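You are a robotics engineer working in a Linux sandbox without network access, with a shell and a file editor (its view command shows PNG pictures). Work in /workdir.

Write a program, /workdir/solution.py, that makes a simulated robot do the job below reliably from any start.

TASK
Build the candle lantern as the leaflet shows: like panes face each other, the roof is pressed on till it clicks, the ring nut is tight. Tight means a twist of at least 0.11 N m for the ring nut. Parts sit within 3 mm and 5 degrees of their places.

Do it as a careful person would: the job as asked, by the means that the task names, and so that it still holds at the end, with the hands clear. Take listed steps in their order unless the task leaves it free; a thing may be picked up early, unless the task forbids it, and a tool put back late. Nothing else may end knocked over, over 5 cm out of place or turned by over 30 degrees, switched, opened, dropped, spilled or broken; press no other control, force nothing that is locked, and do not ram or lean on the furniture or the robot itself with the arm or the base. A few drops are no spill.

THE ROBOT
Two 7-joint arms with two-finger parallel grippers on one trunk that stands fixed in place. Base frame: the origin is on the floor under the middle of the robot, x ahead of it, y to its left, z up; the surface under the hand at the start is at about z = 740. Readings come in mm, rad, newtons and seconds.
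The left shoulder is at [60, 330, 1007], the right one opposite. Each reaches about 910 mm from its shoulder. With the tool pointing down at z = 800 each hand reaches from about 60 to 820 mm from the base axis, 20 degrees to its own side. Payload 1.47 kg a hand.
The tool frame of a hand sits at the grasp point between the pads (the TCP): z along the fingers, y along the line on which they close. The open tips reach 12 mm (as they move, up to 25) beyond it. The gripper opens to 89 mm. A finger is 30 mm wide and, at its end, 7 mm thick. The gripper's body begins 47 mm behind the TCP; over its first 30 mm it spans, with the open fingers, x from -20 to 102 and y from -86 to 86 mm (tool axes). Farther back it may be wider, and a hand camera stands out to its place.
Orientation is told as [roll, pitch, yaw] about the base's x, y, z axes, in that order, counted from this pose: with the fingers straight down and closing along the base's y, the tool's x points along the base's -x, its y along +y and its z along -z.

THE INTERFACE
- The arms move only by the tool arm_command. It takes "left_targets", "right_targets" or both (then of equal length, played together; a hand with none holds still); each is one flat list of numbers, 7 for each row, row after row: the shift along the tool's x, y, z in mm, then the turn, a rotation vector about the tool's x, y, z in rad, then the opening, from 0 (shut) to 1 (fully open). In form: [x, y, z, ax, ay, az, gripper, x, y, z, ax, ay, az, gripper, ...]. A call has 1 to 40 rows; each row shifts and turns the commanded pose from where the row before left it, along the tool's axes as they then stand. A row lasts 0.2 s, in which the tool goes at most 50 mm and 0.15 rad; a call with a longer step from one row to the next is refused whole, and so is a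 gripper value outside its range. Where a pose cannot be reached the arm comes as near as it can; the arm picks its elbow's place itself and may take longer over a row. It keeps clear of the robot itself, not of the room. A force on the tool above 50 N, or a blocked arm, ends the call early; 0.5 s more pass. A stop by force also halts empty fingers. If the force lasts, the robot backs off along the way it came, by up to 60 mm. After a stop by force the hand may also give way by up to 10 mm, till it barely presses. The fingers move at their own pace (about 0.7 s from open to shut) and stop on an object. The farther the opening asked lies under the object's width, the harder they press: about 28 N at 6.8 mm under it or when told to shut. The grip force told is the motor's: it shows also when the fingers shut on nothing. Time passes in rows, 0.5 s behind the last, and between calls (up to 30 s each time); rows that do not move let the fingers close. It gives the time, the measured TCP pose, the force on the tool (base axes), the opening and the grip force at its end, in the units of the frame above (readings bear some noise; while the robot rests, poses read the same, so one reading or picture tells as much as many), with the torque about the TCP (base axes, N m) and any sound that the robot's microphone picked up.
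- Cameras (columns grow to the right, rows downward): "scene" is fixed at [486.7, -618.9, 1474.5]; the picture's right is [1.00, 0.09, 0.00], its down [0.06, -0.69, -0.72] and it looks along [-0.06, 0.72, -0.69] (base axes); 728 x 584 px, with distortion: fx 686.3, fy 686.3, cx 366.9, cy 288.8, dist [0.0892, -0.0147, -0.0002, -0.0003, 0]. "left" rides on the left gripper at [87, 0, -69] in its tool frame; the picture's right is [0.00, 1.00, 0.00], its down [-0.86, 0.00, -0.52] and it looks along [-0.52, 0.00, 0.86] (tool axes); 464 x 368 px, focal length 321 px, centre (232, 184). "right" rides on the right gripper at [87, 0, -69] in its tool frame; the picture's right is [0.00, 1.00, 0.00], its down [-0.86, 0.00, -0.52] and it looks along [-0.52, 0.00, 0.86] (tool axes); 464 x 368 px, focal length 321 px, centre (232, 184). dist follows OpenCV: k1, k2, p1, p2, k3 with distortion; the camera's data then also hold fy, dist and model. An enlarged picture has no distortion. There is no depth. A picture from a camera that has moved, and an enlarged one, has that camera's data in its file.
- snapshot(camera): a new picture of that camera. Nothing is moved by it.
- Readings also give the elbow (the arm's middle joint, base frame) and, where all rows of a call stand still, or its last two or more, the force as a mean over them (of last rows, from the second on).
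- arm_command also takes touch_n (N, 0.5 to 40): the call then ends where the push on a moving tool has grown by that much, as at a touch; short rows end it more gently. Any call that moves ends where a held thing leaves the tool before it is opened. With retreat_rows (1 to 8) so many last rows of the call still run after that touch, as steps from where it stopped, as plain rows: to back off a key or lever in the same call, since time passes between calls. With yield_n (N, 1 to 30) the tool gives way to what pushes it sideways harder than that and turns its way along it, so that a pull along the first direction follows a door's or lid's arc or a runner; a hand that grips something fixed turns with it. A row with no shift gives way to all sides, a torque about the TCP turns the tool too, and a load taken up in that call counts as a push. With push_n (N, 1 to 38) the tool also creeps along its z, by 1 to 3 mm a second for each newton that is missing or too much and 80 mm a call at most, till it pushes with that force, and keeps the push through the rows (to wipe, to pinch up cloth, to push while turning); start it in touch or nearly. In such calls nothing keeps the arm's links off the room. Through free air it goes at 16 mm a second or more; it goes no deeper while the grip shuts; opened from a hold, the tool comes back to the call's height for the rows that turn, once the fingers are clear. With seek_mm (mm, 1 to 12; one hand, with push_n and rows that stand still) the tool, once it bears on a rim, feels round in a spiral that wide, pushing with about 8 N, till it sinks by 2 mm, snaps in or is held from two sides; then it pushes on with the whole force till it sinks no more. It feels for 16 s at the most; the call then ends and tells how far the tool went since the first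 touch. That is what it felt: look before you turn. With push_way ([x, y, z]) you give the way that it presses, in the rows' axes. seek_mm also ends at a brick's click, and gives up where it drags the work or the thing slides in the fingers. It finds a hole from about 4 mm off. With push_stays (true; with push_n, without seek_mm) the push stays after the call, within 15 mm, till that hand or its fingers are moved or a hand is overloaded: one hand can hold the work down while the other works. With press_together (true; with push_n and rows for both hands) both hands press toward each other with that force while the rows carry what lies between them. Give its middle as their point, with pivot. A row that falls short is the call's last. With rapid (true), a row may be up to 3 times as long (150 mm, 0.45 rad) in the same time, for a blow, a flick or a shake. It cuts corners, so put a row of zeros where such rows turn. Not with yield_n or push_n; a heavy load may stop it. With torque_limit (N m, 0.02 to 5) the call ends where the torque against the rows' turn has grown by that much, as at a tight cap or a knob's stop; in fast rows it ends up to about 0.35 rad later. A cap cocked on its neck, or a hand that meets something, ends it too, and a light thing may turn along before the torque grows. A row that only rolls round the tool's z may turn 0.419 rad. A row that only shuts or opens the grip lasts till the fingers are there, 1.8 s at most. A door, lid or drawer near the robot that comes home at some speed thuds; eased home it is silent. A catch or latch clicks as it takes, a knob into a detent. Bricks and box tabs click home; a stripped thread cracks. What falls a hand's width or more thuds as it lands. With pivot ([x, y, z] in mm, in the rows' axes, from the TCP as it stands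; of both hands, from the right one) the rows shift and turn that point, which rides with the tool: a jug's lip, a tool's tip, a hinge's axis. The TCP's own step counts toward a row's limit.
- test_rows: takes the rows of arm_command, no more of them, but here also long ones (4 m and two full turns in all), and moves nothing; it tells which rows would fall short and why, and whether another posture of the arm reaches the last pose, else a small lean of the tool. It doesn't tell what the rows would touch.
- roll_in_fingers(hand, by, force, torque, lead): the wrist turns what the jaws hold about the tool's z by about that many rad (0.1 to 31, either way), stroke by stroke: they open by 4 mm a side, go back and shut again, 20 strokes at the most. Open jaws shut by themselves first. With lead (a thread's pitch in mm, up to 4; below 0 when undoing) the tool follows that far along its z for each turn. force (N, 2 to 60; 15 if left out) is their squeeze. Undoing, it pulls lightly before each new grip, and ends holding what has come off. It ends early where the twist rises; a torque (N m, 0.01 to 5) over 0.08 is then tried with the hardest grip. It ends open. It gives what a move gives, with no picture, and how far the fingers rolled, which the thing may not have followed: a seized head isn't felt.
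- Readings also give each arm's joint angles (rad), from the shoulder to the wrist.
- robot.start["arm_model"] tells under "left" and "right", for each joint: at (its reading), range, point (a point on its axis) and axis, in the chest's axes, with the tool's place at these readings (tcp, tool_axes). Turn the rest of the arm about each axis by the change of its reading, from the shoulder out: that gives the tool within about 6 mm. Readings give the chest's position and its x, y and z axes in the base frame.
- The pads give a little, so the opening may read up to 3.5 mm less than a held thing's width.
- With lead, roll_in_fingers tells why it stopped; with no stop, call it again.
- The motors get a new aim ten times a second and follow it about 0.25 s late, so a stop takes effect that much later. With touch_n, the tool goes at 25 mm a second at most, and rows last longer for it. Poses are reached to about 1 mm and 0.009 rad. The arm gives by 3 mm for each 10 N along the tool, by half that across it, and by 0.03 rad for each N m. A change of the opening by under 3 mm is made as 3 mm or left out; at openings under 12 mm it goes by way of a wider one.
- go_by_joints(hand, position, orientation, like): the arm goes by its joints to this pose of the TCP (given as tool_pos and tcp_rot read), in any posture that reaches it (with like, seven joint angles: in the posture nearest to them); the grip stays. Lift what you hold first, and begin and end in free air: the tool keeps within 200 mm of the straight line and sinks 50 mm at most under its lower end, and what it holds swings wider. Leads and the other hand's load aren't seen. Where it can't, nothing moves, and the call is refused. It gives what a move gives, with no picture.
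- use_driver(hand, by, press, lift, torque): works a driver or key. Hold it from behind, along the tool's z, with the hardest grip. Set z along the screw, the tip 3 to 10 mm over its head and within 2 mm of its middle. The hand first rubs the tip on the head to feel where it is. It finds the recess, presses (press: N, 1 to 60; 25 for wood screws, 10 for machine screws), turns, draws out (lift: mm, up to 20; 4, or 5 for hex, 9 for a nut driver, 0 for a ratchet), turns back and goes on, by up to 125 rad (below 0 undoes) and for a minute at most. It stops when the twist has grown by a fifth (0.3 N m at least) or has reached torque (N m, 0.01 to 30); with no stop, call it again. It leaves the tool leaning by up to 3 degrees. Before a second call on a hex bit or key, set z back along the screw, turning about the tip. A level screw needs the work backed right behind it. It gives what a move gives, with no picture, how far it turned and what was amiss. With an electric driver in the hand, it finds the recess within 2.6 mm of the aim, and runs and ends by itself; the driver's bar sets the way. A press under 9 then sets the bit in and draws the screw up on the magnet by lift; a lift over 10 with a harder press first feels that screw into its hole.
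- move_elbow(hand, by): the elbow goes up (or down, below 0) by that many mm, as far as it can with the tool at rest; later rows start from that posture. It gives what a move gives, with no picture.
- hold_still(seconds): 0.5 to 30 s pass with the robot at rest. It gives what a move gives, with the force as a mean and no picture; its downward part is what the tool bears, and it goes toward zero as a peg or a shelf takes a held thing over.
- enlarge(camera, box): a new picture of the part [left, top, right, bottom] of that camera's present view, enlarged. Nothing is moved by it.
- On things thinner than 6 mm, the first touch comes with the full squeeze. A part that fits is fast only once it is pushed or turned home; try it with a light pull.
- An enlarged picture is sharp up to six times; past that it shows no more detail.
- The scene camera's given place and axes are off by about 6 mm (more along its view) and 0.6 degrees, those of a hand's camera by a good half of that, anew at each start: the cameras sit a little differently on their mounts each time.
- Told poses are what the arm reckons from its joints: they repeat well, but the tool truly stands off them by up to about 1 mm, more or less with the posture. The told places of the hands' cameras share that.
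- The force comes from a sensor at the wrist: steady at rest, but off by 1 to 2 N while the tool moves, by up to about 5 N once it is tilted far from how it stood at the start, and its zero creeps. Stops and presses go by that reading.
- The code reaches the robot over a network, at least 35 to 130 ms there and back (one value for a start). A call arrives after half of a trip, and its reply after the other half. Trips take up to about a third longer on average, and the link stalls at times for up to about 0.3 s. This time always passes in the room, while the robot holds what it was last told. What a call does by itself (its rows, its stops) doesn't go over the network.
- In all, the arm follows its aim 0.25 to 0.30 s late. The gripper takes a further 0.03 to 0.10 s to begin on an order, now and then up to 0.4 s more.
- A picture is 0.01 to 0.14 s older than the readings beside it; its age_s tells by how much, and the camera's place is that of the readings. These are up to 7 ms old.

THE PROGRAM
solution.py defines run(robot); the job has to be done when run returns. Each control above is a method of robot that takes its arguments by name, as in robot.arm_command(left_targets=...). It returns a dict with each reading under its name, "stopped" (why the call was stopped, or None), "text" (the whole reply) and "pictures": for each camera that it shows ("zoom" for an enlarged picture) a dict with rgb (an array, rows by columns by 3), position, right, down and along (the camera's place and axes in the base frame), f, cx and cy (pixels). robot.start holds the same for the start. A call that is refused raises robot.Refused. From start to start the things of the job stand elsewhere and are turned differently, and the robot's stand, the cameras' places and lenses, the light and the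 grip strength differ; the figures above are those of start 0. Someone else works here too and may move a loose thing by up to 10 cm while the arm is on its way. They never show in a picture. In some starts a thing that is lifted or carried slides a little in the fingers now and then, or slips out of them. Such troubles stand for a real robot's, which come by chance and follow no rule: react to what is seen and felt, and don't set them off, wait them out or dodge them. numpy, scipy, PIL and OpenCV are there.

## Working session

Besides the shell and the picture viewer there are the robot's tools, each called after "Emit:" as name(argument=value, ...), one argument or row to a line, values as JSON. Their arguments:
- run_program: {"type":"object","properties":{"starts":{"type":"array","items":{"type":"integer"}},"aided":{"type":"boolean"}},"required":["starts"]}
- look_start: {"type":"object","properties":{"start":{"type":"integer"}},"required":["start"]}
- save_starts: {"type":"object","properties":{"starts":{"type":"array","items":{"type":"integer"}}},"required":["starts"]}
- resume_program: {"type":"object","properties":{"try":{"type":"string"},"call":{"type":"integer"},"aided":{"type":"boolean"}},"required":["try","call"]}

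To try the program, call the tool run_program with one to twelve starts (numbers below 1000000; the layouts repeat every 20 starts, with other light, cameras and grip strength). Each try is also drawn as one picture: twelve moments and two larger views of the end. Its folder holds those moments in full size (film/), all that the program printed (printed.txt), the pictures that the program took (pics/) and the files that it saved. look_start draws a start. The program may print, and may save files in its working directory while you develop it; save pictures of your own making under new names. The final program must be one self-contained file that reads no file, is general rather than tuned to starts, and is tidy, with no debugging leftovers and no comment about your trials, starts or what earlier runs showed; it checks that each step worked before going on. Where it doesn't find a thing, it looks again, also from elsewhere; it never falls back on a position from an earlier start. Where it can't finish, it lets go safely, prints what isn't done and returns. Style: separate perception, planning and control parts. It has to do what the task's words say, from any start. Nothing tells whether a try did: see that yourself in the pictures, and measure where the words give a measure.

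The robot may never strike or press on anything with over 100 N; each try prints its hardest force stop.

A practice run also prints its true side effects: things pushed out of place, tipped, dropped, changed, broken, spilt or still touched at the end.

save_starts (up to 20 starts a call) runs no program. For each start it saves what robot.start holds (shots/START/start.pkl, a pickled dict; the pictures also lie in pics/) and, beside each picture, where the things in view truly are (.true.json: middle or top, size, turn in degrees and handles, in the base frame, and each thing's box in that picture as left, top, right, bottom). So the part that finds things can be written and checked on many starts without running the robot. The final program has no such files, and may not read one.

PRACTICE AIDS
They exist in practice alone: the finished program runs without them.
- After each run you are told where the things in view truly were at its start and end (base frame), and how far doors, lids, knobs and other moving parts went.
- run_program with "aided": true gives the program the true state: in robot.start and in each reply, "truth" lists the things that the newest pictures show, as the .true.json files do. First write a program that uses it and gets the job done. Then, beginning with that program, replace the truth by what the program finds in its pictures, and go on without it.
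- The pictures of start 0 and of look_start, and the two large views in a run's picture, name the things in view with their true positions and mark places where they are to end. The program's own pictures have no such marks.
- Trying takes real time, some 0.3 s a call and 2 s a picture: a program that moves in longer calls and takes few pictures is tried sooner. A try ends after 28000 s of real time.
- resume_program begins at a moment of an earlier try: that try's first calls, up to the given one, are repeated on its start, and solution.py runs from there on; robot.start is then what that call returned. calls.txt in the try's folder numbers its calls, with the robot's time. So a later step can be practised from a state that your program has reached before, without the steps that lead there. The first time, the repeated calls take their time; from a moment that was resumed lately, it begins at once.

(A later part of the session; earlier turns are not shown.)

```bash
cd /workdir && ls -la . src dev runs view | head -120 && cat src/a_head.py src/b_solid.py
```

```text
.:
total 52
drwxr-xr-x  9 agent agent  4096 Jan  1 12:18 .
drwxr-xr-x 22 root  root   4096 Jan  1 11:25 ..
drwxr-xr-x  2 agent agent  4096 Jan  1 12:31 dev
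drwxr-xr-x  2 agent agent  4096 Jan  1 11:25 pics
drwxr-xr-x 17 agent agent  4096 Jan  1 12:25 runs
drwxr-xr-x 22 agent agent  4096 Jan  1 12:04 shots
-rw-r--r--  1 agent agent 13359 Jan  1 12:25 solution.py
drwxr-xr-x  2 agent agent  4096 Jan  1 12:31 src
drwxr-xr-x  3 agent agent  4096 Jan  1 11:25 start0
drwxr-xr-x  2 agent agent  4096 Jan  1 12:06 view

dev:
total 112
drwxr-xr-x 2 agent agent 4096 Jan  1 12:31 .
drwxr-xr-x 9 agent agent 4096 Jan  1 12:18 ..
-rw-r--r-- 1 agent agent 2996 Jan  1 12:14 base.py
-rw-r--r-- 1 agent agent 2254 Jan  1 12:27 c1.py
-rw-r--r-- 1 agent agent  822 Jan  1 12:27 data.py
-rw-r--r-- 1 agent agent 1971 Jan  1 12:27 dbg.py
-rw-r--r-- 1 agent agent 1137 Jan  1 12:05 e1.py
-rw-r--r-- 1 agent agent 1869 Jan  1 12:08 e2.py
-rw-r--r-- 1 agent agent 2214 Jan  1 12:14 e3.py
-rw-r--r-- 1 agent agent  686 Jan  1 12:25 e4.py
-rw-r--r-- 1 agent agent 1972 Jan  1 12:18 g1.py
-rw-r--r-- 1 agent agent 1106 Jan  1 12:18 g2.py
-rw-r--r-- 1 agent agent  981 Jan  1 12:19 g3.py
-rw-r--r-- 1 agent agent  327 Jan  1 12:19 g4.py
-rw-r--r-- 1 agent agent 2359 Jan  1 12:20 g5.py
-rw-r--r-- 1 agent agent  949 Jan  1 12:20 g6.py
-rw-r--r-- 1 agent agent 2249 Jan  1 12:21 g7.py
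-rw-r--r-- 1 agent agent 2533 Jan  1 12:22 g8.py
-rw-r--r-- 1 agent agent  524 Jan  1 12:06 mont.py
-rw-r--r-- 1 agent agent 1122 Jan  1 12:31 off.py
-rw-r--r-- 1 agent agent 1707 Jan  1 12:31 t1.py
-rw-r--r-- 1 agent agent 5101 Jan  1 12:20 vis0.py
-rw-r--r-- 1 agent agent 2259 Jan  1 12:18 x14a.pkl
-rw-r--r-- 1 agent agent  469 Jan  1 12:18 x14b.pkl
-rw-r--r-- 1 agent agent  469 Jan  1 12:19 x14c.pkl
-rw-r--r-- 1 agent agent  584 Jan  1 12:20 x14f.pkl
-rw-r--r-- 1 agent agent  639 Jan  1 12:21 x14g.pkl

runs:
total 68
drwxr-xr-x 17 agent agent 4096 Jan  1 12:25 .
drwxr-xr-x  9 agent agent 4096 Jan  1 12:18 ..
drwxr-xr-x  4 agent agent 4096 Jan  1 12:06 002_start14
drwxr-xr-x  4 agent agent 4096 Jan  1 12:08 003_start14
drwxr-xr-x  4 agent agent 4096 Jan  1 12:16 004_start14
drwxr-xr-x  4 agent agent 4096 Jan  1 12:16 004_start15
drwxr-xr-x  4 agent agent 4096 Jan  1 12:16 004_start8
drwxr-xr-x  4 agent agent 4096 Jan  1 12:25 005_start0
drwxr-xr-x  4 agent agent 4096 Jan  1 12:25 005_start1
drwxr-xr-x  4 agent agent 4096 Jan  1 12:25 005_start2
drwxr-xr-x  4 agent agent 4096 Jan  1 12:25 005_start3
drwxr-xr-x  4 agent agent 4096 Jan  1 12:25 005_start4
drwxr-xr-x  4 agent agent 4096 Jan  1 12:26 005_start5
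drwxr-xr-x  4 agent agent 4096 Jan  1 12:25 005_start6
drwxr-xr-x  4 agent agent 4096 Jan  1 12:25 005_start7
drwxr-xr-x  4 agent agent 4096 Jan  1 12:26 005_start8
drwxr-xr-x  4 agent agent 4096 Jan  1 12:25 005_start9

src:
total 48
drwxr-xr-x 2 agent agent  4096 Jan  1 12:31 .
drwxr-xr-x 9 agent agent  4096 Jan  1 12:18 ..
-rw-r--r-- 1 agent agent  1680 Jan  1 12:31 a_head.py
-rw-r--r-- 1 agent agent  4989 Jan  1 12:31 b_solid.py
-rw-r--r-- 1 agent agent 19254 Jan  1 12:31 c_vision.py
-rw-r--r-- 1 agent agent  5179 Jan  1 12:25 f_arm.py

view:
total 14040
drwxr-xr-x 2 agent agent    4096 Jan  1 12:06 .
drwxr-xr-x 9 agent agent    4096 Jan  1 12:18 ..
-rw-r--r-- 1 agent agent 1650494 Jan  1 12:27 a.png
-rw-r--r-- 1 agent agent 1338207 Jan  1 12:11 b.png
-rw-r--r-- 1 agent agent 3035240 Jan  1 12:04 scenes0.png
-rw-r--r-- 1 agent agent 4125163 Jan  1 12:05 scenes1.png
-rw-r--r-- 1 agent agent 3205434 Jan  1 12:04 scenes2.png
-rw-r--r-- 1 agent agent  990060 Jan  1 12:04 scenes3.png
-rw-r--r-- 1 agent agent    8688 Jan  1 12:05 truth.txt
"""Builds the candle lantern of the leaflet: cup, candle, panes, roof, cowl and ring nut.

Units are mm, rad and N. A pose is a 4 x 4 matrix in the base frame unless it says otherwise.
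"""
import itertools
from collections import namedtuple
from functools import cached_property

import cv2
import numpy as np
from scipy.spatial import ConvexHull
from scipy.spatial.transform import Rotation

# ======================================================================================
# Geometry
# ======================================================================================

X, Y, Z = np.eye(3)
HANDS = ("left", "right")
TOOL_DOWN = np.diag([-1.0, 1.0, -1.0])


def turn(vector):
    return Rotation.from_rotvec(np.asarray(vector, float)).as_matrix()


def turn_vector(matrix):
    return Rotation.from_matrix(matrix[:3, :3]).as_rotvec()


def pose(position=(0, 0, 0), axes=np.eye(3)):
    result = np.eye(4)
    result[:3, :3], result[:3, 3] = axes, position
    return result


def upright(x, y, z, yaw=0.0):
    return pose((x, y, z), turn(yaw * Z))


def inverse(at):
    return pose(-at[:3, :3].T @ at[:3, 3], at[:3, :3].T)


def carry(at, points):
    return np.asarray(points, float) @ at[:3, :3].T + at[:3, 3]


def shifted(at, by):
    return pose(at[:3, 3] + by, at[:3, :3])


def yaw_of(at):
    return np.arctan2(at[1, 0], at[0, 0])


def tilt_of(at):
    return np.arccos(np.clip(at[2, 2], -1, 1))


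def wrap(angle, period=2 * np.pi):
    return (angle + period / 2) % period - period / 2


def apart(a, b):
    """Distance and angle between two poses."""
    return np.linalg.norm(a[:3, 3] - b[:3, 3]), np.linalg.norm(turn_vector(a[:3, :3].T @ b[:3, :3]))


# ======================================================================================
# Shapes: every part is a union of convex pieces, with its foot at z = 0
# ======================================================================================

class Solid:
    def __init__(self, pieces):
        self.pieces = [np.asarray(piece, float) for piece in pieces]
        self.points = np.vstack(self.pieces)
        ends = np.cumsum([len(piece) for piece in self.pieces])
        self.spans = list(zip(np.r_[0, ends[:-1]], ends))
        self.middle = (self.points.min(0) + self.points.max(0)) / 2

    @cached_property
    def faces(self):
        return np.unique(ConvexHull(self.points).equations.round(4), axis=0)

    def distance(self, points):
        """Lower bound of each point's distance from the solid's hull; negative inside."""
        return (points @ self.faces[:, :3].T + self.faces[:, 3]).max(1)


def loft(*levels):
    """Corners of a stack of rectangles, each given as (x0, x1, y0, y1, z)."""
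    return np.array([(x, y, z) for x0, x1, y0, y1, z in levels for x in (x0, x1) for y in (y0, y1)], float)


def block(x0, x1, y0, y1, z0, z1):
    return loft((x0, x1, y0, y1, z0), (x0, x1, y0, y1, z1))


def lathe(*levels, sides=40):
    """Corners of a round body, given as (radius, z) levels."""
    angles = np.arange(sides) * 2 * np.pi / sides
    return np.array([(r * np.cos(a), r * np.sin(a), z) for r, z in levels for a in angles])


def hoop(radius, thickness, height, segments=20):
    """Convex segments of a ring that stands in the x-z plane."""
    section = lathe((thickness / 2, 0), sides=10) + radius * X
    cuts = [section @ turn(a * Y).T + height * Z for a in np.linspace(0, 2 * np.pi, segments + 1)]
    return [np.vstack(pair) for pair in zip(cuts, cuts[1:])]


def square(half, z):
    return -half, half, -half, half, z


def frame_pieces():
    lip = loft((36.2, 41.2, 47.9, 52.2, 12), (36.2, 41.2, 47.9, 52.2, 104.6), (36.2, 41.2, 49.4, 51, 108))
    post = [loft((41, 52.2, 41, 52.2, 12), (41, 52.2, 41, 52.2, 104.6), (42.8, 51, 42.8, 51, 108)),
            loft((36.2, 44.2, 36.2, 44.2, 12), (36.2, 44.2, 36.2, 44.2, 104.6), (36.2, 42.7, 36.2, 42.7, 108)),
            lip, lip[:, [1, 0, 2]]]
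    return [loft(square(55, 0), square(55, 11.8))] + [
        piece @ turn(k * np.pi / 2 * Z).T for k in range(4) for piece in post]


FRAME = Solid(frame_pieces())
CUP = Solid([lathe((19.2, 0), (20.05, 1), (20.05, 28))])
CANDLE = Solid([lathe((16, 0), (17.03, 1.5), (17.03, 52.4), (15, 54))])
PANE = Solid([block(-40.5, 40.5, -1.5, 1.5, 0, 93)])
STUD = Solid([lathe((3, 56), (3, 75.2), (2.3, 76), sides=20)])
ROOF = Solid([loft(square(55.6, 0), square(55.6, 10.3), square(25, 34.3)), lathe((22, 34.3), (22, 56))])
COWL = Solid([lathe((28.05, 0), (28.05, 9), (5, 12))])
NUT = Solid([lathe((11.02, 0), (11.02, 10.8), (6.7, 13.6))] + hoop(13.05, 6.2, 27.5))
RACK = Solid([block(-52.5, 52.5, -100, 100, 0, 24)])
RACK_SLOTS = (-78, -26, 26, 78)
RACK_FLOOR = 6.0

Kind = namedtuple("Kind", "name solid colour symmetry rest")
ON_FOOT = np.eye(4)
NUT_ON_SIDE = pose((0, 21.2, 13.6), turn(np.radians(105) * X))
KINDS = {kind.name: kind for kind in (
    Kind("frame", FRAME, "dark", np.pi / 2, ON_FOOT),
    Kind("roof", ROOF, "dark", np.pi / 2, ON_FOOT),
    Kind("cup", CUP, "brass", 0, ON_FOOT),
    Kind("candle", CANDLE, "pale", 0, ON_FOOT),
    Kind("cowl", COWL, "copper", 0, ON_FOOT),
    Kind("nut", NUT, "brass", 2 * np.pi, NUT_ON_SIDE),
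    Kind("rack", RACK, "rack", np.pi, ON_FOOT),
    Kind("orange pane", PANE, "orange", np.pi, ON_FOOT),
    Kind("green pane", PANE, "green", np.pi, ON_FOOT))}

TABLE = 740.0
FULL_OPENING = 88.9


def finger_advance(width):
    """How much farther the finger tips reach at this opening than when fully open."""
    return np.sqrt(55.0 ** 2 - (width / 2 - 9) ** 2) - 42.04


def finger_reach(width):
    return 12.0 + finger_advance(width)


def both_fingers(pieces, width):
    pieces = [piece + (0, width / 2, finger_advance(width)) for piece in pieces]
    return pieces + [piece * (1, -1, 1) for piece in pieces]


def finger_plate(half_width, y0, y1, tip, corner):
    outline = [(side * (half_width - corner + corner * np.cos(a)), tip - corner + corner * np.sin(a))
               for side in (1, -1) for a in np.linspace(0, np.pi / 2, 5)]
    return np.array([(x, y, z) for x, z in outline + [(half_width, -25), (-half_width, -25)] for y in (y0, y1)])


def finger_tips(width):
    """The pads and their plates in the tool frame, exact enough to calibrate a camera on."""
    return Solid(both_fingers([finger_plate(14.76, 0.08, 2.5, 10.72, 2.87),
                               finger_plate(16.02, 2.08, 7.03, 11.97, 3.94)], width))


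def finger_roots(width):
    """Bounds of the fingers' backs and links in the tool frame."""
    return Solid(both_fingers([block(-17, 17, 5, 14, -27, -4), block(-20, 20, -2, 23, -42, -24),
                               block(-20, 20, 8, 40, -56, -36)], width))
```

```bash
cd /workdir && cat src/c_vision.py
```

```text
# ======================================================================================
# Perception: pictures, colours, and fitting a shape's outline to a picture
# ======================================================================================

CAMERA_TILT = 0.54323
CAMERA_MOUNT = pose((86.6, 0, -69.5), np.column_stack([Y, turn(-CAMERA_TILT * Y) @ -X, turn(-CAMERA_TILT * Y) @ Z]))
PICTURE_SIZE = np.array([464, 368])

Fit = namedtuple("Fit", "pose quality count")


def ramp(value, zero, one):
    return np.clip((value - zero) / (one - zero), 0, 1)


def log_colours(rgb):
    """Redness, yellowness and brightness, as log ratios that shading leaves alone."""
    log = np.log(rgb + 12.0)
    return log[..., 0] - log[..., 1], log[..., 1] - log[..., 2], log.mean(-1)


def commonest_tint(rgb):
    """Redness and yellowness of the surface that fills most of a picture."""
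    tints = np.column_stack([channel.ravel() for channel in log_colours(cv2.blur(rgb, (5, 5))[::3, ::3])[:2]])
    counts, reds, yellows = np.histogram2d(*tints.T, bins=np.arange(-0.2, 0.6, 0.01))
    counts[:, yellows[:-1] < 0.09] = 0
    red, yellow = np.unravel_index(cv2.GaussianBlur(counts, (0, 0), 1.0).argmax(), counts.shape)
    near = np.linalg.norm(tints - (reds[red], yellows[yellow]), axis=1) < 0.04
    return np.median(tints[near], axis=0)


def disc(radius):
    return cv2.getStructuringElement(cv2.MORPH_ELLIPSE, (2 * int(radius) + 1,) * 2)


def hulls(pixels, solid):
    """For each convex piece, the indices of the corners that form its outline."""
    return [start + cv2.convexHull(pixels[start:end].astype(np.float32), returnPoints=False)[:, 0]
            for start, end in solid.spans]


def paint(pixels, solid, shape):
    mask = np.zeros(shape, np.uint8)
    for hull in hulls(pixels, solid):
        cv2.fillConvexPoly(mask, np.round(np.clip(pixels[hull], -2e4, 2e4) * 16).astype(np.int32), 1, cv2.LINE_8, 4)
    return mask


class Picture:
    """A picture with its camera's pose; `hidden` marks what the hand's own fingers cover."""

    def __init__(self, shot, tool, mount, width, tint):
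        self.rgb = cv2.GaussianBlur(shot["rgb"].astype(np.float32), (0, 0), 0.8)
        self.shape = self.rgb.shape[:2]
        self.focal = shot["f"]
        self.centre = np.array([shot["cx"], shot["cy"]]) - 0.5
        self.tool, self.camera, self.width, self.tint = tool, tool @ mount, width, tint

    def project(self, points):
        seen = carry(inverse(self.camera), points)
        return self.focal * seen[:, :2] / np.maximum(seen[:, 2:], 5.0) + self.centre

    def on_level(self, pixels, z):
        pixels = np.atleast_2d(pixels)
        rays = np.column_stack([(pixels - self.centre) / self.focal, np.ones(len(pixels))]) @ self.camera[:3, :3].T
        return self.camera[:3, 3] + rays * (z - self.camera[2, 3]) / np.minimum(rays[:, 2:], -0.05)

    def scale(self, point):
        """Pixels per mm at a point."""
        return self.focal / max(carry(inverse(self.camera), point)[2], 20.0)

    def silhouette(self, solid, at):
        return paint(self.project(carry(at, solid.points)), solid, self.shape)

    @cached_property
    def hidden(self):
        fingers = Solid(finger_tips(self.width).pieces + finger_roots(self.width).pieces)
        return cv2.dilate(self.silhouette(fingers, self.tool), disc(2 + self.focal / 250))

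    @cached_property
    def colours(self):
        """Redness, yellowness and brightness, counted from the table's."""
        red, yellow, bright = log_colours(self.rgb)
        red, yellow = red - self.tint[0], yellow - self.tint[1]
        table = (np.hypot(red, yellow) < 0.05).astype(np.float32)
        usual = np.median(bright[table > 0]) if table.mean() > 0.02 else np.percentile(bright, 85)
        size = (int(self.focal / 4),) * 2
        local = (cv2.blur(table * bright, size) + 0.02 * usual) / (cv2.blur(table, size) + 0.02)
        return red, yellow, bright - local

    def likeness(self, colour):
        """For each pixel, from 0 to 1, how well it has the named colour."""
        red, yellow, bright = self.colours
        hue, strength = np.degrees(np.arctan2(yellow, red)), np.hypot(red, yellow)

        def tinted(low, high, least):
            return ramp(hue, low - 4, low + 4) * ramp(hue, high + 4, high - 4) * ramp(strength, 0.7 * least, 1.3 * least)

        if colour == "dark":
            return np.maximum(ramp(yellow, -0.06, -0.12) * ramp(bright, -0.05, -0.25),
                              ramp(bright, -0.7, -1.0) * ramp(yellow, 0.12, 0.04))
        if colour == "pale":
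            return ramp(bright - 4 * yellow, 0.15, 0.35) * ramp(bright, -0.45, -0.25) * ramp(strength, 0.3, 0.22)
        if colour == "table":
            return ramp(strength, 0.075, 0.045) * ramp(bright, -0.7, -0.5)
        return tinted(*{"brass": (61, 100, 0.27), "copper": (10, 50, 0.28), "orange": (30, 62, 0.42),
                        "green": (100, 170, 0.25), "rack": (5, 170, 0.09)}[colour])

    def contrast(self, colour):
        """A picture that is higher on things of that colour than on what lies round them."""
        if colour == "dark":
            return -self.rgb.mean(2) / 100
        red, yellow, bright = self.colours
        return {"pale": 0.5 * bright - 3 * np.abs(yellow + 0.12), "brass": yellow, "copper": red, "green": yellow - red,
                "orange": red + yellow, "rack": np.hypot(red, yellow) - 0.3 * bright}[colour].astype(np.float32)


def outline(picture, solid, at, hidden):
    """Evenly spaced points of the solid's visible outline: their place on the solid, pixel and normal."""
    pixels = picture.project(carry(at, solid.points))
    points, normals = [], []
    for start in hulls(pixels, solid):
        end = np.roll(start, -1)
        sides = pixels[end] - pixels[start]
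        lengths = np.linalg.norm(sides, axis=1) + 1e-9
        passed = np.r_[0, np.cumsum(lengths)]
        marks = np.arange(2.0, min(passed[-1], 8000), 4.0)
        side = np.searchsorted(passed, marks) - 1
        share = ((marks - passed[side]) / lengths[side])[:, None]
        points.append(solid.points[start[side]] * (1 - share) + solid.points[end[side]] * share)
        normals.append(sides[side][:, ::-1] * (1, -1) / lengths[side, None])
    points, normals = np.vstack(points), np.vstack(normals)
    spots = picture.project(carry(at, points))
    size = np.array(picture.shape[::-1])
    covered = paint(pixels, solid, picture.shape)
    keep = np.all((spots > 4) & (spots < size - 5), axis=1)
    for mask, reach in ((hidden, 0), (hidden, 3), (covered, 1.5), (covered, 4)):
        column, row = np.clip(np.round(spots + reach * normals).astype(int), 0, size - 1).T
        keep &= mask[row, column] == 0
    return points[keep], spots[keep], normals[keep]


def nearest_edges(image, spots, normals, reach):
    """Along each normal, the offset and strength of the best edge. A grey image has to fall outward."""
    steps = np.arange(-reach - 1, reach + 1.01, 0.5)
    grid = (spots[:, None] + steps[:, None] * normals[:, None]).astype(np.float32)
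    profiles = cv2.remap(image, grid[..., 0], grid[..., 1], cv2.INTER_CUBIC, borderMode=cv2.BORDER_REPLICATE)
    falls = profiles[:, :-2] - profiles[:, 2:]
    if falls.ndim == 3:
        falls = np.linalg.norm(falls, axis=2) / 170
    steps = steps[1:-1]
    best = (falls * np.exp(-0.5 * (steps / reach) ** 2))[:, 1:-1].argmax(1) + 1
    before, peak, after = (falls[np.arange(len(best)), best + k] for k in (-1, 0, 1))
    offsets = steps[best] + 0.5 * np.clip(0.5 * (before - after) / np.minimum(before - 2 * peak + after, -1e-9), -1, 1)
    return offsets, peak


def fit_outlines(sightings, at, colour, spread, reach, about=None, tolerance=0.35):
    """Moves a pose till the outline lies on the pictures' edges.

    sightings: (picture, solid, hidden mask) triples. spread: how far the pose may be off along and about
    the axes of `about`. reach: how far (mm) to search for edges. The quality is the share of the outline
    that ends within `tolerance` (mm) of an edge.
    """
    about = pose(at[:3, 3]) if about is None else about
    relative, spread = inverse(about) @ at, np.maximum(spread, 1e-6)
    contrasts = [picture.contrast(colour) for picture, _, _ in sightings]
    change, quality, count = np.zeros(6), 0.0, 0
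    reaches = [reach, reach, reach / 2, reach / 4, reach / 8, 0, 0, 0]
    for reach in reaches:
        at = about @ pose(change[:3], turn(change[3:])) @ relative
        slopes, offsets, widths, good = [], [], [], []
        for (picture, solid, hidden), contrast in zip(sightings, contrasts):
            points, spots, normals = outline(picture, solid, at, hidden)
            if len(points) == 0:
                continue
            scale = picture.scale(carry(at, points.mean(0)))
            search = max(reach * scale, 2.5)
            offset, strength = nearest_edges(contrast if reach or colour == "dark" else picture.rgb, spots, normals, search)
            points = carry(at, points)
            seen = carry(inverse(picture.camera), points)
            pull = np.column_stack([normals, -np.sum(normals * seen[:, :2], 1) / seen[:, 2]]) * picture.focal / seen[:, 2:]
            pull = pull @ picture.camera[:3, :3].T @ about[:3, :3]
            arms = carry(inverse(about), points) - change[:3]
            sharp = strength > 0.012
            slopes.append(np.hstack([pull, np.cross(arms, pull)])[sharp])
            offsets.append(offset[sharp])
            widths.append(np.full(sharp.sum(), search / 4))
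            good.append(sharp & (np.abs(offset) < np.clip(tolerance * scale, 0.8, 1.8)))
        if sum(map(len, offsets)) < 8:
            return Fit(at, 0.0, 0)
        slopes, offsets, widths, good = map(np.concatenate, (slopes, offsets, widths, good))
        step = np.zeros(6)
        for _ in range(6):
            weights = 1 / (1 + ((offsets - slopes @ step) / widths) ** 2) / (2 * widths) ** 2
            step = np.linalg.solve(slopes.T @ (slopes * weights[:, None]) + np.diag(spread ** -2.0),
                                   slopes.T @ (weights * offsets) - change / spread ** 2)
        change, quality, count = change + step, good.mean(), len(good)
    return Fit(about @ pose(change[:3], turn(change[3:])) @ relative, quality, count)


def calibrate(shots):
    """Finds where a hand's camera really sits from (picture data, opening) pairs that show its fingers."""
    mount, widths, quality = CAMERA_MOUNT, [width for _, width in shots], 0.0

    def sighting(shot, width):
        picture = Picture(shot, np.eye(4), mount, width, None)
        return picture, finger_tips(width), picture.silhouette(finger_roots(width), np.eye(4))

    for reach in (7.0, 2.5, 0.6, 0.6):
        sightings = [sighting(shot, width) for (shot, _), width in zip(shots, widths)]
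        spread = (3, 3, 3, 0.006, 0.006, 0.006)
        fit = fit_outlines(sightings, np.eye(4), "dark", spread, reach, about=mount, tolerance=0.1)
        mount, quality = inverse(fit.pose) @ mount, fit.quality
        if reach < 3:
            for told in {width for _, width in shots}:
                same = [k for k, (_, width) in enumerate(shots) if width == told]
                correction = opening_error([sighting(shots[k][0], widths[k]) for k in same])
                for k in same:
                    widths[k] = min(widths[k] + correction, told + 0.8)
    return Fit(mount, quality, fit.count)


def opening_error(sightings):
    """By how much the fingers stand wider than their pictures were drawn."""
    slopes, offsets = [], []
    for picture, tips, hidden in sightings:
        points, spots, normals = outline(picture, tips, np.eye(4), hidden)
        if len(points):
            advance = (finger_advance(picture.width + 0.1) - finger_advance(picture.width)) / 0.1
            wider = points + np.outer(np.sign(points[:, 1]) / 2, Y) + advance * Z
            slopes.append(np.sum((picture.project(wider) - spots) * normals, 1))
            offsets.append(nearest_edges(picture.contrast("dark"), spots, normals, 3.0)[0])
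    slopes, offsets = np.concatenate(slopes), np.concatenate(offsets)
    telling = np.abs(slopes) > 1.0
    return float(np.median(offsets[telling] / slopes[telling])) if telling.any() else 0.0


# ======================================================================================
# Perception: finding things on the table
# ======================================================================================

def blobs(mask, least):
    """Masks of the connected patches of at least that many pixels, largest first."""
    _, labels, stats, _ = cv2.connectedComponentsWithStats(mask.astype(np.uint8))
    areas = stats[:, cv2.CC_STAT_AREA]
    return [labels == k for k in np.argsort(-areas) if k and areas[k] >= least]


def pixels_of(mask):
    return np.argwhere(mask)[:, ::-1]


def filled(mask):
    result = np.zeros(mask.shape, np.uint8)
    if mask.any():
        cv2.fillConvexPoly(result, cv2.convexHull(pixels_of(mask).astype(np.int32)), 1)
    return result


def table_patches(picture):
    table = cv2.morphologyEx((picture.likeness("table") > 0.5).astype(np.uint8), cv2.MORPH_OPEN, disc(3))
    return blobs(table & (1 - picture.hidden), 2500)


def paper_patches(picture):
    """Pale patches too large to be the candle."""
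    pale = cv2.morphologyEx((picture.likeness("pale") > 0.6).astype(np.uint8), cv2.MORPH_OPEN, disc(1))
    pale = cv2.morphologyEx(pale, cv2.MORPH_CLOSE, disc(2)) & (1 - picture.hidden)
    return [patch for patch in blobs(pale, 400)
            if np.ptp(picture.on_level(pixels_of(patch), TABLE + 54), axis=0).max() > 95]


def search_area(picture):
    """The part of a picture that shows the table top, without the leaflet's drawings."""
    area = filled(np.any(table_patches(picture) or [np.zeros(picture.shape, bool)], axis=0))
    for patch in paper_patches(picture):
        area &= 1 - filled(patch)
    return area


def agreement(picture, likeness, solid, at):
    """How well colour fills the silhouette and stops at its rim, and which share of it is in view."""
    inside = picture.silhouette(solid, at)
    if inside.sum() < 20:
        return 0.0, 0.0
    pixels = picture.project(carry(at, solid.points))
    whole = cv2.contourArea(cv2.convexHull(pixels.astype(np.float32)))
    rim = cv2.dilate(inside, disc(max(2, 5 * picture.scale(at[:3, 3])))) & (1 - inside) & (1 - picture.hidden)
    seen = inside & (1 - picture.hidden)
    if seen.sum() < 20 or rim.sum() < 10:
        return 0.0, 0.0
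    share = seen.sum() / inside.sum() * min(1.0, filled(inside).sum() / whole)
    return likeness[seen > 0].mean() - likeness[rim > 0].mean(), share


def slide_into_place(picture, likeness, solid, at, reach):
    """Slides a silhouette over the picture by up to `reach` mm; gives the best score and its pose."""
    middle = carry(at, solid.middle)
    scale = picture.scale(middle)
    rim, reach = int(max(2, 5 * scale)), int(reach * scale) + 1
    pixels = picture.project(carry(at, solid.points))
    corner = np.floor(pixels.min(0)).astype(int) - rim - 1
    size = np.ceil(pixels.max(0)).astype(int) - corner + rim + 2
    if size.max() > 900:
        return -1.0, at
    inside = paint(pixels - corner, solid, tuple(size[::-1])).astype(np.float32)
    around = cv2.dilate(inside, disc(rim)) - inside
    vote = ((2 * likeness - 1) * (1 - picture.hidden)).astype(np.float32)
    window = cv2.warpAffine(vote, np.c_[np.eye(2), reach - corner], tuple(map(int, size + 2 * reach)))
    scores = cv2.matchTemplate(window, inside / inside.sum() - around / around.sum(), cv2.TM_CCORR) / 2
    _, best, _, spot = cv2.minMaxLoc(scores)
    target = picture.on_level(picture.project([middle]) + np.array(spot) - reach, middle[2])[0]
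    return best, shifted(at, target - middle)


def search(pictures, solid, colour, rest, symmetry, areas):
    """The poses on the table in which a shape best explains the pictures, as (score, pose), best first."""
    likenesses = [picture.likeness(colour) for picture in pictures]
    yaws = np.arange(0, symmetry, np.radians(10)) if symmetry else [0.0]
    middle = carry(rest, solid.middle)
    size = np.ptp(solid.points, axis=0)
    found = []
    for picture, likeness, area in zip(pictures, likenesses, areas):
        least = 0.12 * np.prod(np.sort(size)[1:]) * picture.scale(picture.on_level(picture.centre, TABLE)[0]) ** 2
        for patch in blobs((likeness > 0.5) & (area > 0) & (picture.hidden == 0), least)[:6]:
            x, y, _ = picture.on_level(pixels_of(patch).mean(0), TABLE + middle[2])[0]
            reach = 0.3 * size.max() + 0.3 * np.ptp(picture.on_level(pixels_of(patch), TABLE + middle[2]), axis=0).max()
            starts = [upright(x, y, TABLE, yaw) @ pose((-middle[0], -middle[1], 0)) @ rest for yaw in yaws]
            slid = sorted((slide_into_place(picture, likeness, solid, at, reach) for at in starts), key=lambda s: -s[0])
            for _, at in slid[:3]:
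                spot = pose(carry(at, solid.middle))
                at = max((slide_into_place(picture, likeness, solid, spot @ pose(axes=turn(yaw * Z)) @ inverse(spot) @ at, 8)
                          for yaw in ((-0.06, 0, 0.06) if symmetry else (0,))), key=lambda s: s[0])[1]
                scores, shares = np.transpose([agreement(*view, solid, at) for view in zip(pictures, likenesses)])
                if shares.max() > 0.45:
                    found.append((np.average(scores, weights=shares ** 3) * min(1.0, 0.6 + shares.sum() / 2), at))
    return sorted(found, key=lambda s: -s[0])


def find_leaflet(pictures):
    """The leaning board as (solid, pose), from its lower edge; what is not seen of its width is added on both sides."""
    points = [picture.on_level(pixels_of(patch), TABLE)[:, :2] for picture in pictures for patch in paper_patches(picture)]
    if not points:
        return None
    corners = cv2.approxPolyDP(cv2.convexHull(np.vstack(points).astype(np.float32)), 8.0, True)[:, 0].astype(float)
    sides = np.roll(corners, -1, axis=0) - corners
    front = np.argmax(-sides[:, 1])
    half = max(215.0, 425.0 - np.linalg.norm(sides[front]) / 2)
    board = Solid([loft((-half, half, 0, 193, 0), (-half, half, 131, 137, 266))])
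    return board, upright(*(corners[front] + sides[front] / 2), TABLE, np.arctan2(sides[front, 1], sides[front, 0]))


def panes_in_rack(pictures, rack):
    """(colour, pose) for each slot of the rack that holds a pane."""
    slots = [rack @ pose((0, y, RACK_FLOOR)) for y in RACK_SLOTS]
    votes, weights = np.zeros((len(slots), 2)), np.zeros(len(slots))
    upper = Solid([block(-36, 36, -1.5, 1.5, 25, 90)])
    for picture in pictures:
        likenesses = [picture.likeness(colour) for colour in ("orange", "green")]
        covers = [picture.silhouette(PANE, slot) for slot in slots]
        for k, slot in enumerate(slots):
            others = np.any(covers[:k] + covers[k + 1:], axis=0)
            own = (picture.silhouette(upper, slot) > 0) & ~others & (picture.hidden == 0)
            votes[k] += [likeness[own].sum() for likeness in likenesses]
            weights[k] += own.sum()
    return [(("orange", "green")[vote.argmax()], slot) for vote, weight, slot in zip(votes, weights, slots)
            if vote.max() > 0.3 * weight > 0]
```

```bash
cd /workdir && cat src/f_arm.py dev/dbg.py dev/off.py dev/data.py dev/t1.py dev/e4.py
```

```text
# ======================================================================================
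# Control: the arms
# ======================================================================================

class Setback(Exception):
    """A step did not work out; the message says what was seen or felt."""


class Link:
    """The line to the robot; keeps the newest readings and the sounds heard."""

    def __init__(self, robot):
        self.robot = robot
        self.reading = robot.start
        self.sounds = []

    def call(self, control, **arguments):
        reply = getattr(self.robot, control)(**arguments)
        if "left_tool_pos" in reply:
            self.reading = reply
        self.sounds += [str(value) for key, value in reply.items() if "sound" in key and value]
        return reply


def heading_and_lean(axes):
    """Splits the tool's orientation into a turn about the vertical and a lean from straight down."""
    _, _, z, w = Rotation.from_matrix(axes @ TOOL_DOWN).as_quat()
    heading = wrap(2 * np.arctan2(z, w))
    return heading, turn_vector(turn(-heading * Z) @ axes @ TOOL_DOWN)


def tool_pose(position, heading, lean=(0, 0, 0)):
    return pose(position, turn(heading * Z) @ turn(lean) @ TOOL_DOWN)


class Arm:
    """Moves one hand through poses. The robot's rows are relative, so the commanded pose is kept here."""
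    MID_HEADING = np.radians(130)

    def __init__(self, link, hand):
        self.link, self.hand = link, hand
        self.side = 1 if hand == "left" else -1
        self.shoulder = np.add(link.reading["chest position"], link.reading["arm_model"][hand]["point"][0])
        self.aim = self.measured()
        self.heading = self.wound(heading_and_lean(self.aim[:3, :3])[0])
        self.opening = FULL_OPENING

    def read(self, name):
        return self.link.reading[f"{self.hand}_{name}"]

    def measured(self):
        return pose(self.read("tool_pos"), Rotation.from_euler("xyz", self.read("tcp_rot")).as_matrix() @ TOOL_DOWN)

    @property
    def width(self):
        return self.read("grip_width")

    def wound(self, heading, near=None):
        """The heading, give or take a full turn, that the wrist reaches without passing its stop."""
        if near is not None and abs(wrap(heading - near)) < 0.4:
            return near + wrap(heading - near)
        return self.side * self.MID_HEADING + wrap(heading - self.side * self.MID_HEADING)

    def trace(self, goals, step, swing):
        """Rows without the opening, and the last heading, for straight moves through the goals."""
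        rows, at, heading = [], self.aim, self.heading
        for goal in goals:
            lean, start = heading_and_lean(at[:3, :3])[1], at[:3, 3]
            to_heading, to_lean = heading_and_lean(goal[:3, :3])
            to_heading = self.wound(to_heading, heading)
            angle = abs(to_heading - heading) + np.linalg.norm(to_lean - lean)
            count = int(np.ceil(max(np.linalg.norm(goal[:3, 3] - start) / step, angle / swing, 1e-3)))
            for share in np.arange(1, count + 1) / count:
                following = tool_pose(start + share * (goal[:3, 3] - start), heading + share * (to_heading - heading),
                                      lean + share * (to_lean - lean))
                change = inverse(at) @ following
                rows.append([*change[:3, 3], *turn_vector(change)])
                at = following
            heading = to_heading
        return rows, heading

    def targets(self, rows):
        return {f"{self.hand}_targets": [float(value) for row in rows
                                         for value in (*row, min(1.0, self.opening / FULL_OPENING))]}

    def can_follow(self, *goals):
        rows, _ = self.trace(goals, 1000.0, 0.8)
        reply = self.link.call("test_rows", **self.targets(rows[:40]))
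        return not any("fall short" in key for key in reply)

    def run(self, rows, **options):
        """Plays rows. Returns why they ended early, or None."""
        for first in range(0, len(rows), 40):
            chunk = rows[first:first + 40]
            reply = self.link.call("arm_command", **self.targets(chunk), **options)
            for row in chunk:
                self.retarget(self.aim @ pose(row[:3], turn(row[3:])))
            distance, angle = apart(self.aim, self.measured())
            reason = reply["stopped"] or ("the arm fell short" if distance > 6 or angle > 0.04 else None)
            if reason or "push_n" in options:
                self.retarget(self.measured())
            if reason:
                return reason
        return None

    def retarget(self, aim):
        self.aim = aim
        self.heading += wrap(heading_and_lean(aim[:3, :3])[0] - self.heading)

    def move(self, *goals, step=45.0, swing=0.14, opening=None):
        """Moves through free air."""
        if opening is not None:
            self.opening = opening
        reason = self.run(self.trace(goals, step, swing)[0] + [[0] * 6])
        if reason:
            raise Setback(f"the {self.hand} hand was stopped on its way ({reason})")

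    def grip(self, opening):
        self.opening = opening
        return self.run([[0] * 6] * 2)


import pickle as _pk
class Dbg:
    """development only: logs every call"""
    def __init__(s,r):
        s.r=r; s.start=r.start; s.Refused=r.Refused; s.f=open('log.txt','w'); s.n=0; s.pics=[]; s.last=r.start
        _pk.dump({k:v for k,v in r.start.items() if k!='pictures'},open('start.pkl','wb'))
        global LOG; LOG=s
    def say(s,*a): s.f.write('      # '+' '.join(str(x) for x in a)+'\n'); s.f.flush()
    def __getattr__(s,name):
        def f(**k):
            r=getattr(s.r,name)(**k); s.n+=1
            hs=[h for h in('left','right') if h+'_targets' in k or k.get('hand')==h]
            opt={a:b for a,b in k.items() if not a.endswith('_targets')}
            if 'left_tool_pos' in r: s.last=r
            known=('stopped','text','t','truth','pictures','chest position','chest axes')
            extra={a:b for a,b in r.items() if a not in known and not a.startswith(('left_','right_')) and 'allow' not in a and 'cx and cy' not in a and a!='taken'}
            line=f"{s.n} {r.get('t','')} {name} {opt if opt else ''}"
            for h in hs:
                line+=f" {h[0].upper()}x{len(k.get(h+'_targets',[]))//7}"
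                if h+'_tool_pos' in r: line+=f" {r[h+'_tool_pos']} {r[h+'_tcp_rot']} F{r[h+'_contact_force']} T{r[h+'_ft_torque']} w{r[h+'_grip_width']}/{r[h+'_finger_force']} q7 {r[h+'_joint angles'][6]}"
            if r.get('stopped'): line+=f" STOP {r['stopped']}"
            if extra: line+=f" {extra}"
            if name=='test_rows' and not extra: line+=' '+r['text'][:80]
            s.f.write(line+'\n'); s.f.flush()
            if name in('snapshot','enlarge'):
                _pk.dump(dict(reading={a:b for a,b in s.last.items() if a not in('pictures','text','truth','arm_model')},truth=r.get('truth'),args=k,pic={a:b for a,b in list(r['pictures'].values())[0].items() if a!='rgb'},jpg=None),open(f'p{s.n:03d}.pkl','wb'))
            return r
        return f
np.set_printoptions(precision=2,suppress=True,linewidth=200)
import sys,time
for f in ('a_head','b_solid','c_vision'): exec(open(f'/workdir/src/{f}.py').read())
exec(open('/workdir/dev/data.py').read())
np.set_printoptions(precision=2,suppress=True,linewidth=200)
def toolof(d):
    h=d['args']['camera']; p=d['pic']; u,_,vt=np.linalg.svd(np.column_stack([p['right'],p['down'],p['along']]))
    return pose(d['reading'][h+'_tool_pos'],u@vt@CAMERA_MOUNT[:3,:3].T)
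def wof(d): return d['reading'][d['args']['camera']+'_grip_width']
def sheet(ims,cols,f):
    h=max(i.shape[0] for i in ims); w=max(i.shape[1] for i in ims); W=np.zeros((h*((len(ims)+cols-1)//cols),w*cols,3),np.uint8)
    for k,i in enumerate(ims): W[h*(k//cols):h*(k//cols)+i.shape[0],w*(k%cols):w*(k%cols)+i.shape[1]]=i
    cv2.imwrite(f,W[:,:,::-1])
def draw(p,items,hidden=None,scale=1,gamma=.75):
    im=cv2.resize((255*(p.rgb/255)**gamma).astype(np.uint8),None,fx=scale,fy=scale,interpolation=cv2.INTER_CUBIC)
    for so,at in items:
        for q in (outline(p,so,at,p.hidden if hidden is None else hidden)[1]+.5)*scale-.5: cv2.circle(im,(int(q[0]*16),int(q[1]*16)),12,(0,255,255),-1,cv2.LINE_AA,4)
    return im
import glob,pickle,cv2,numpy as np,json,os
def shots(run):
    """records of a run: reading, truth, args, pic (with rgb), n"""
    P=sorted(glob.glob(run+'/p[0-9][0-9][0-9]*.pkl'),key=lambda f:int(os.path.basename(f)[1:-4])); I=sorted([f for f in glob.glob(run+'/pics/*.png') if not os.path.basename(f).startswith('000_')],key=lambda f:int(os.path.basename(f).split('_')[0]))
    I=I[len(I)-len(P):]; out=[]
    for p,i in zip(P,I):
        d=pickle.load(open(p,'rb')); d['pic']['rgb']=cv2.imread(i)[:,:,::-1].copy(); d['n']=int(os.path.basename(p)[1:-4]); d['file']=i; out.append(d)
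    return out
def layout(s):
    th={}
    for c in ['scene','left','right']:
        for t in json.load(open(f'/workdir/shots/{s%20}/pics/000_{c}.true.json'))['things']: th[(t['name'],tuple(t['centre']))]=t
    return list(th.values())
exec(open('/workdir/dev/off.py').read())
N={'frame':'lantern frame','roof':'lantern roof','cup':'votive cup','candle':'votive candle','cowl':'copper cowl','nut':'ring nut'}
for s in range(10):
    R=shots(f'runs/005_start{s}'); L=layout(s); P=[]; t=time.time(); line=f'{s}'
    for h in HANDS:
        Zs=[d for d in R if d['args']['camera']==h and 'box' in d['args']]; S=[d for d in R if d['args']['camera']==h and 'box' not in d['args']]
        c=calibrate([(d['pic'],wof(d)) for d in Zs]); tint=np.mean([commonest_tint(d['pic']['rgb']) for d in S],0)
        line+=f" {h[0]} q{c.quality:.2f} {(inverse(CAMERA_MOUNT)@c.pose)[:3,3]} tint{tint}{commonest_tint(Zs[2]['pic']['rgb'])-tint}"
        P+=[Picture(d['pic'],toolof(d),c.pose,wof(d),tint) for d in S]
    print(line); line='   '
    A=[search_area(p) for p in P]
    for n in list(N)+['rack']:
        k=KINDS[n]; F=search(P,k.solid,k.colour,k.rest,k.symmetry,A)
        tr=[x for x in L if x['name']==N[n]][0] if n!='rack' else dict(centre=np.mean([t['centre'] for t in L if 'pane' in t['name']],0),yaw=0)
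        if not F: line+=f' {n} NONE'; continue
        e=lambda at:np.linalg.norm(carry(at,k.solid.middle)[:2]-tr['centre'][:2])
        other=max([f[0] for f in F if e(f[1])>25] or [0])
        line+=f" {n} {F[0][0]:.2f}/{other:.2f} e{e(F[0][1]):.1f}"+(f" y{np.degrees(wrap(yaw_of(F[0][1])-np.radians(tr['yaw']),k.symmetry)):.0f}" if k.symmetry else '')
    lf=find_leaflet(P)
    print(line,[c[0] for c,_ in panes_in_rack(P,F[0][1])],None if lf is None else (carry(lf[1],(0,96,0))[:2],round(np.degrees(yaw_of(lf[1]))),round(lf[0].points[:,0].max())),[(x['centre'][:2],x['yaw']) for x in L if x['name']=='leaflet'],f'{time.time()-t:.1f}s')
def run(robot):
    robot=Dbg(robot); link=Link(robot); arms=[Arm(link,h) for h in HANDS]
    for a in arms:
        a.move(tool_pose((340,a.side*470,1020),a.side*0.6,(0,.25,0)))
        link.call('enlarge',camera=a.hand,box=[0,215,193,368]); link.call('enlarge',camera=a.hand,box=[271,215,464,368])
        a.grip(36.0); a.grip(36.0)
        r=link.call('enlarge',camera=a.hand,box=[116,184,348,368])
    LOG.say(r['text'],list(r))
    for a in arms:
        for y,w in((350,30),(130,88.9)):
            a.move(tool_pose((370,a.side*y,1120),0.0,(0,.26,0)),opening=w)
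            link.call('snapshot',camera=a.hand)
        a.move(tool_pose((340,a.side*470,1020),a.side*0.6,(0,.25,0)))
```

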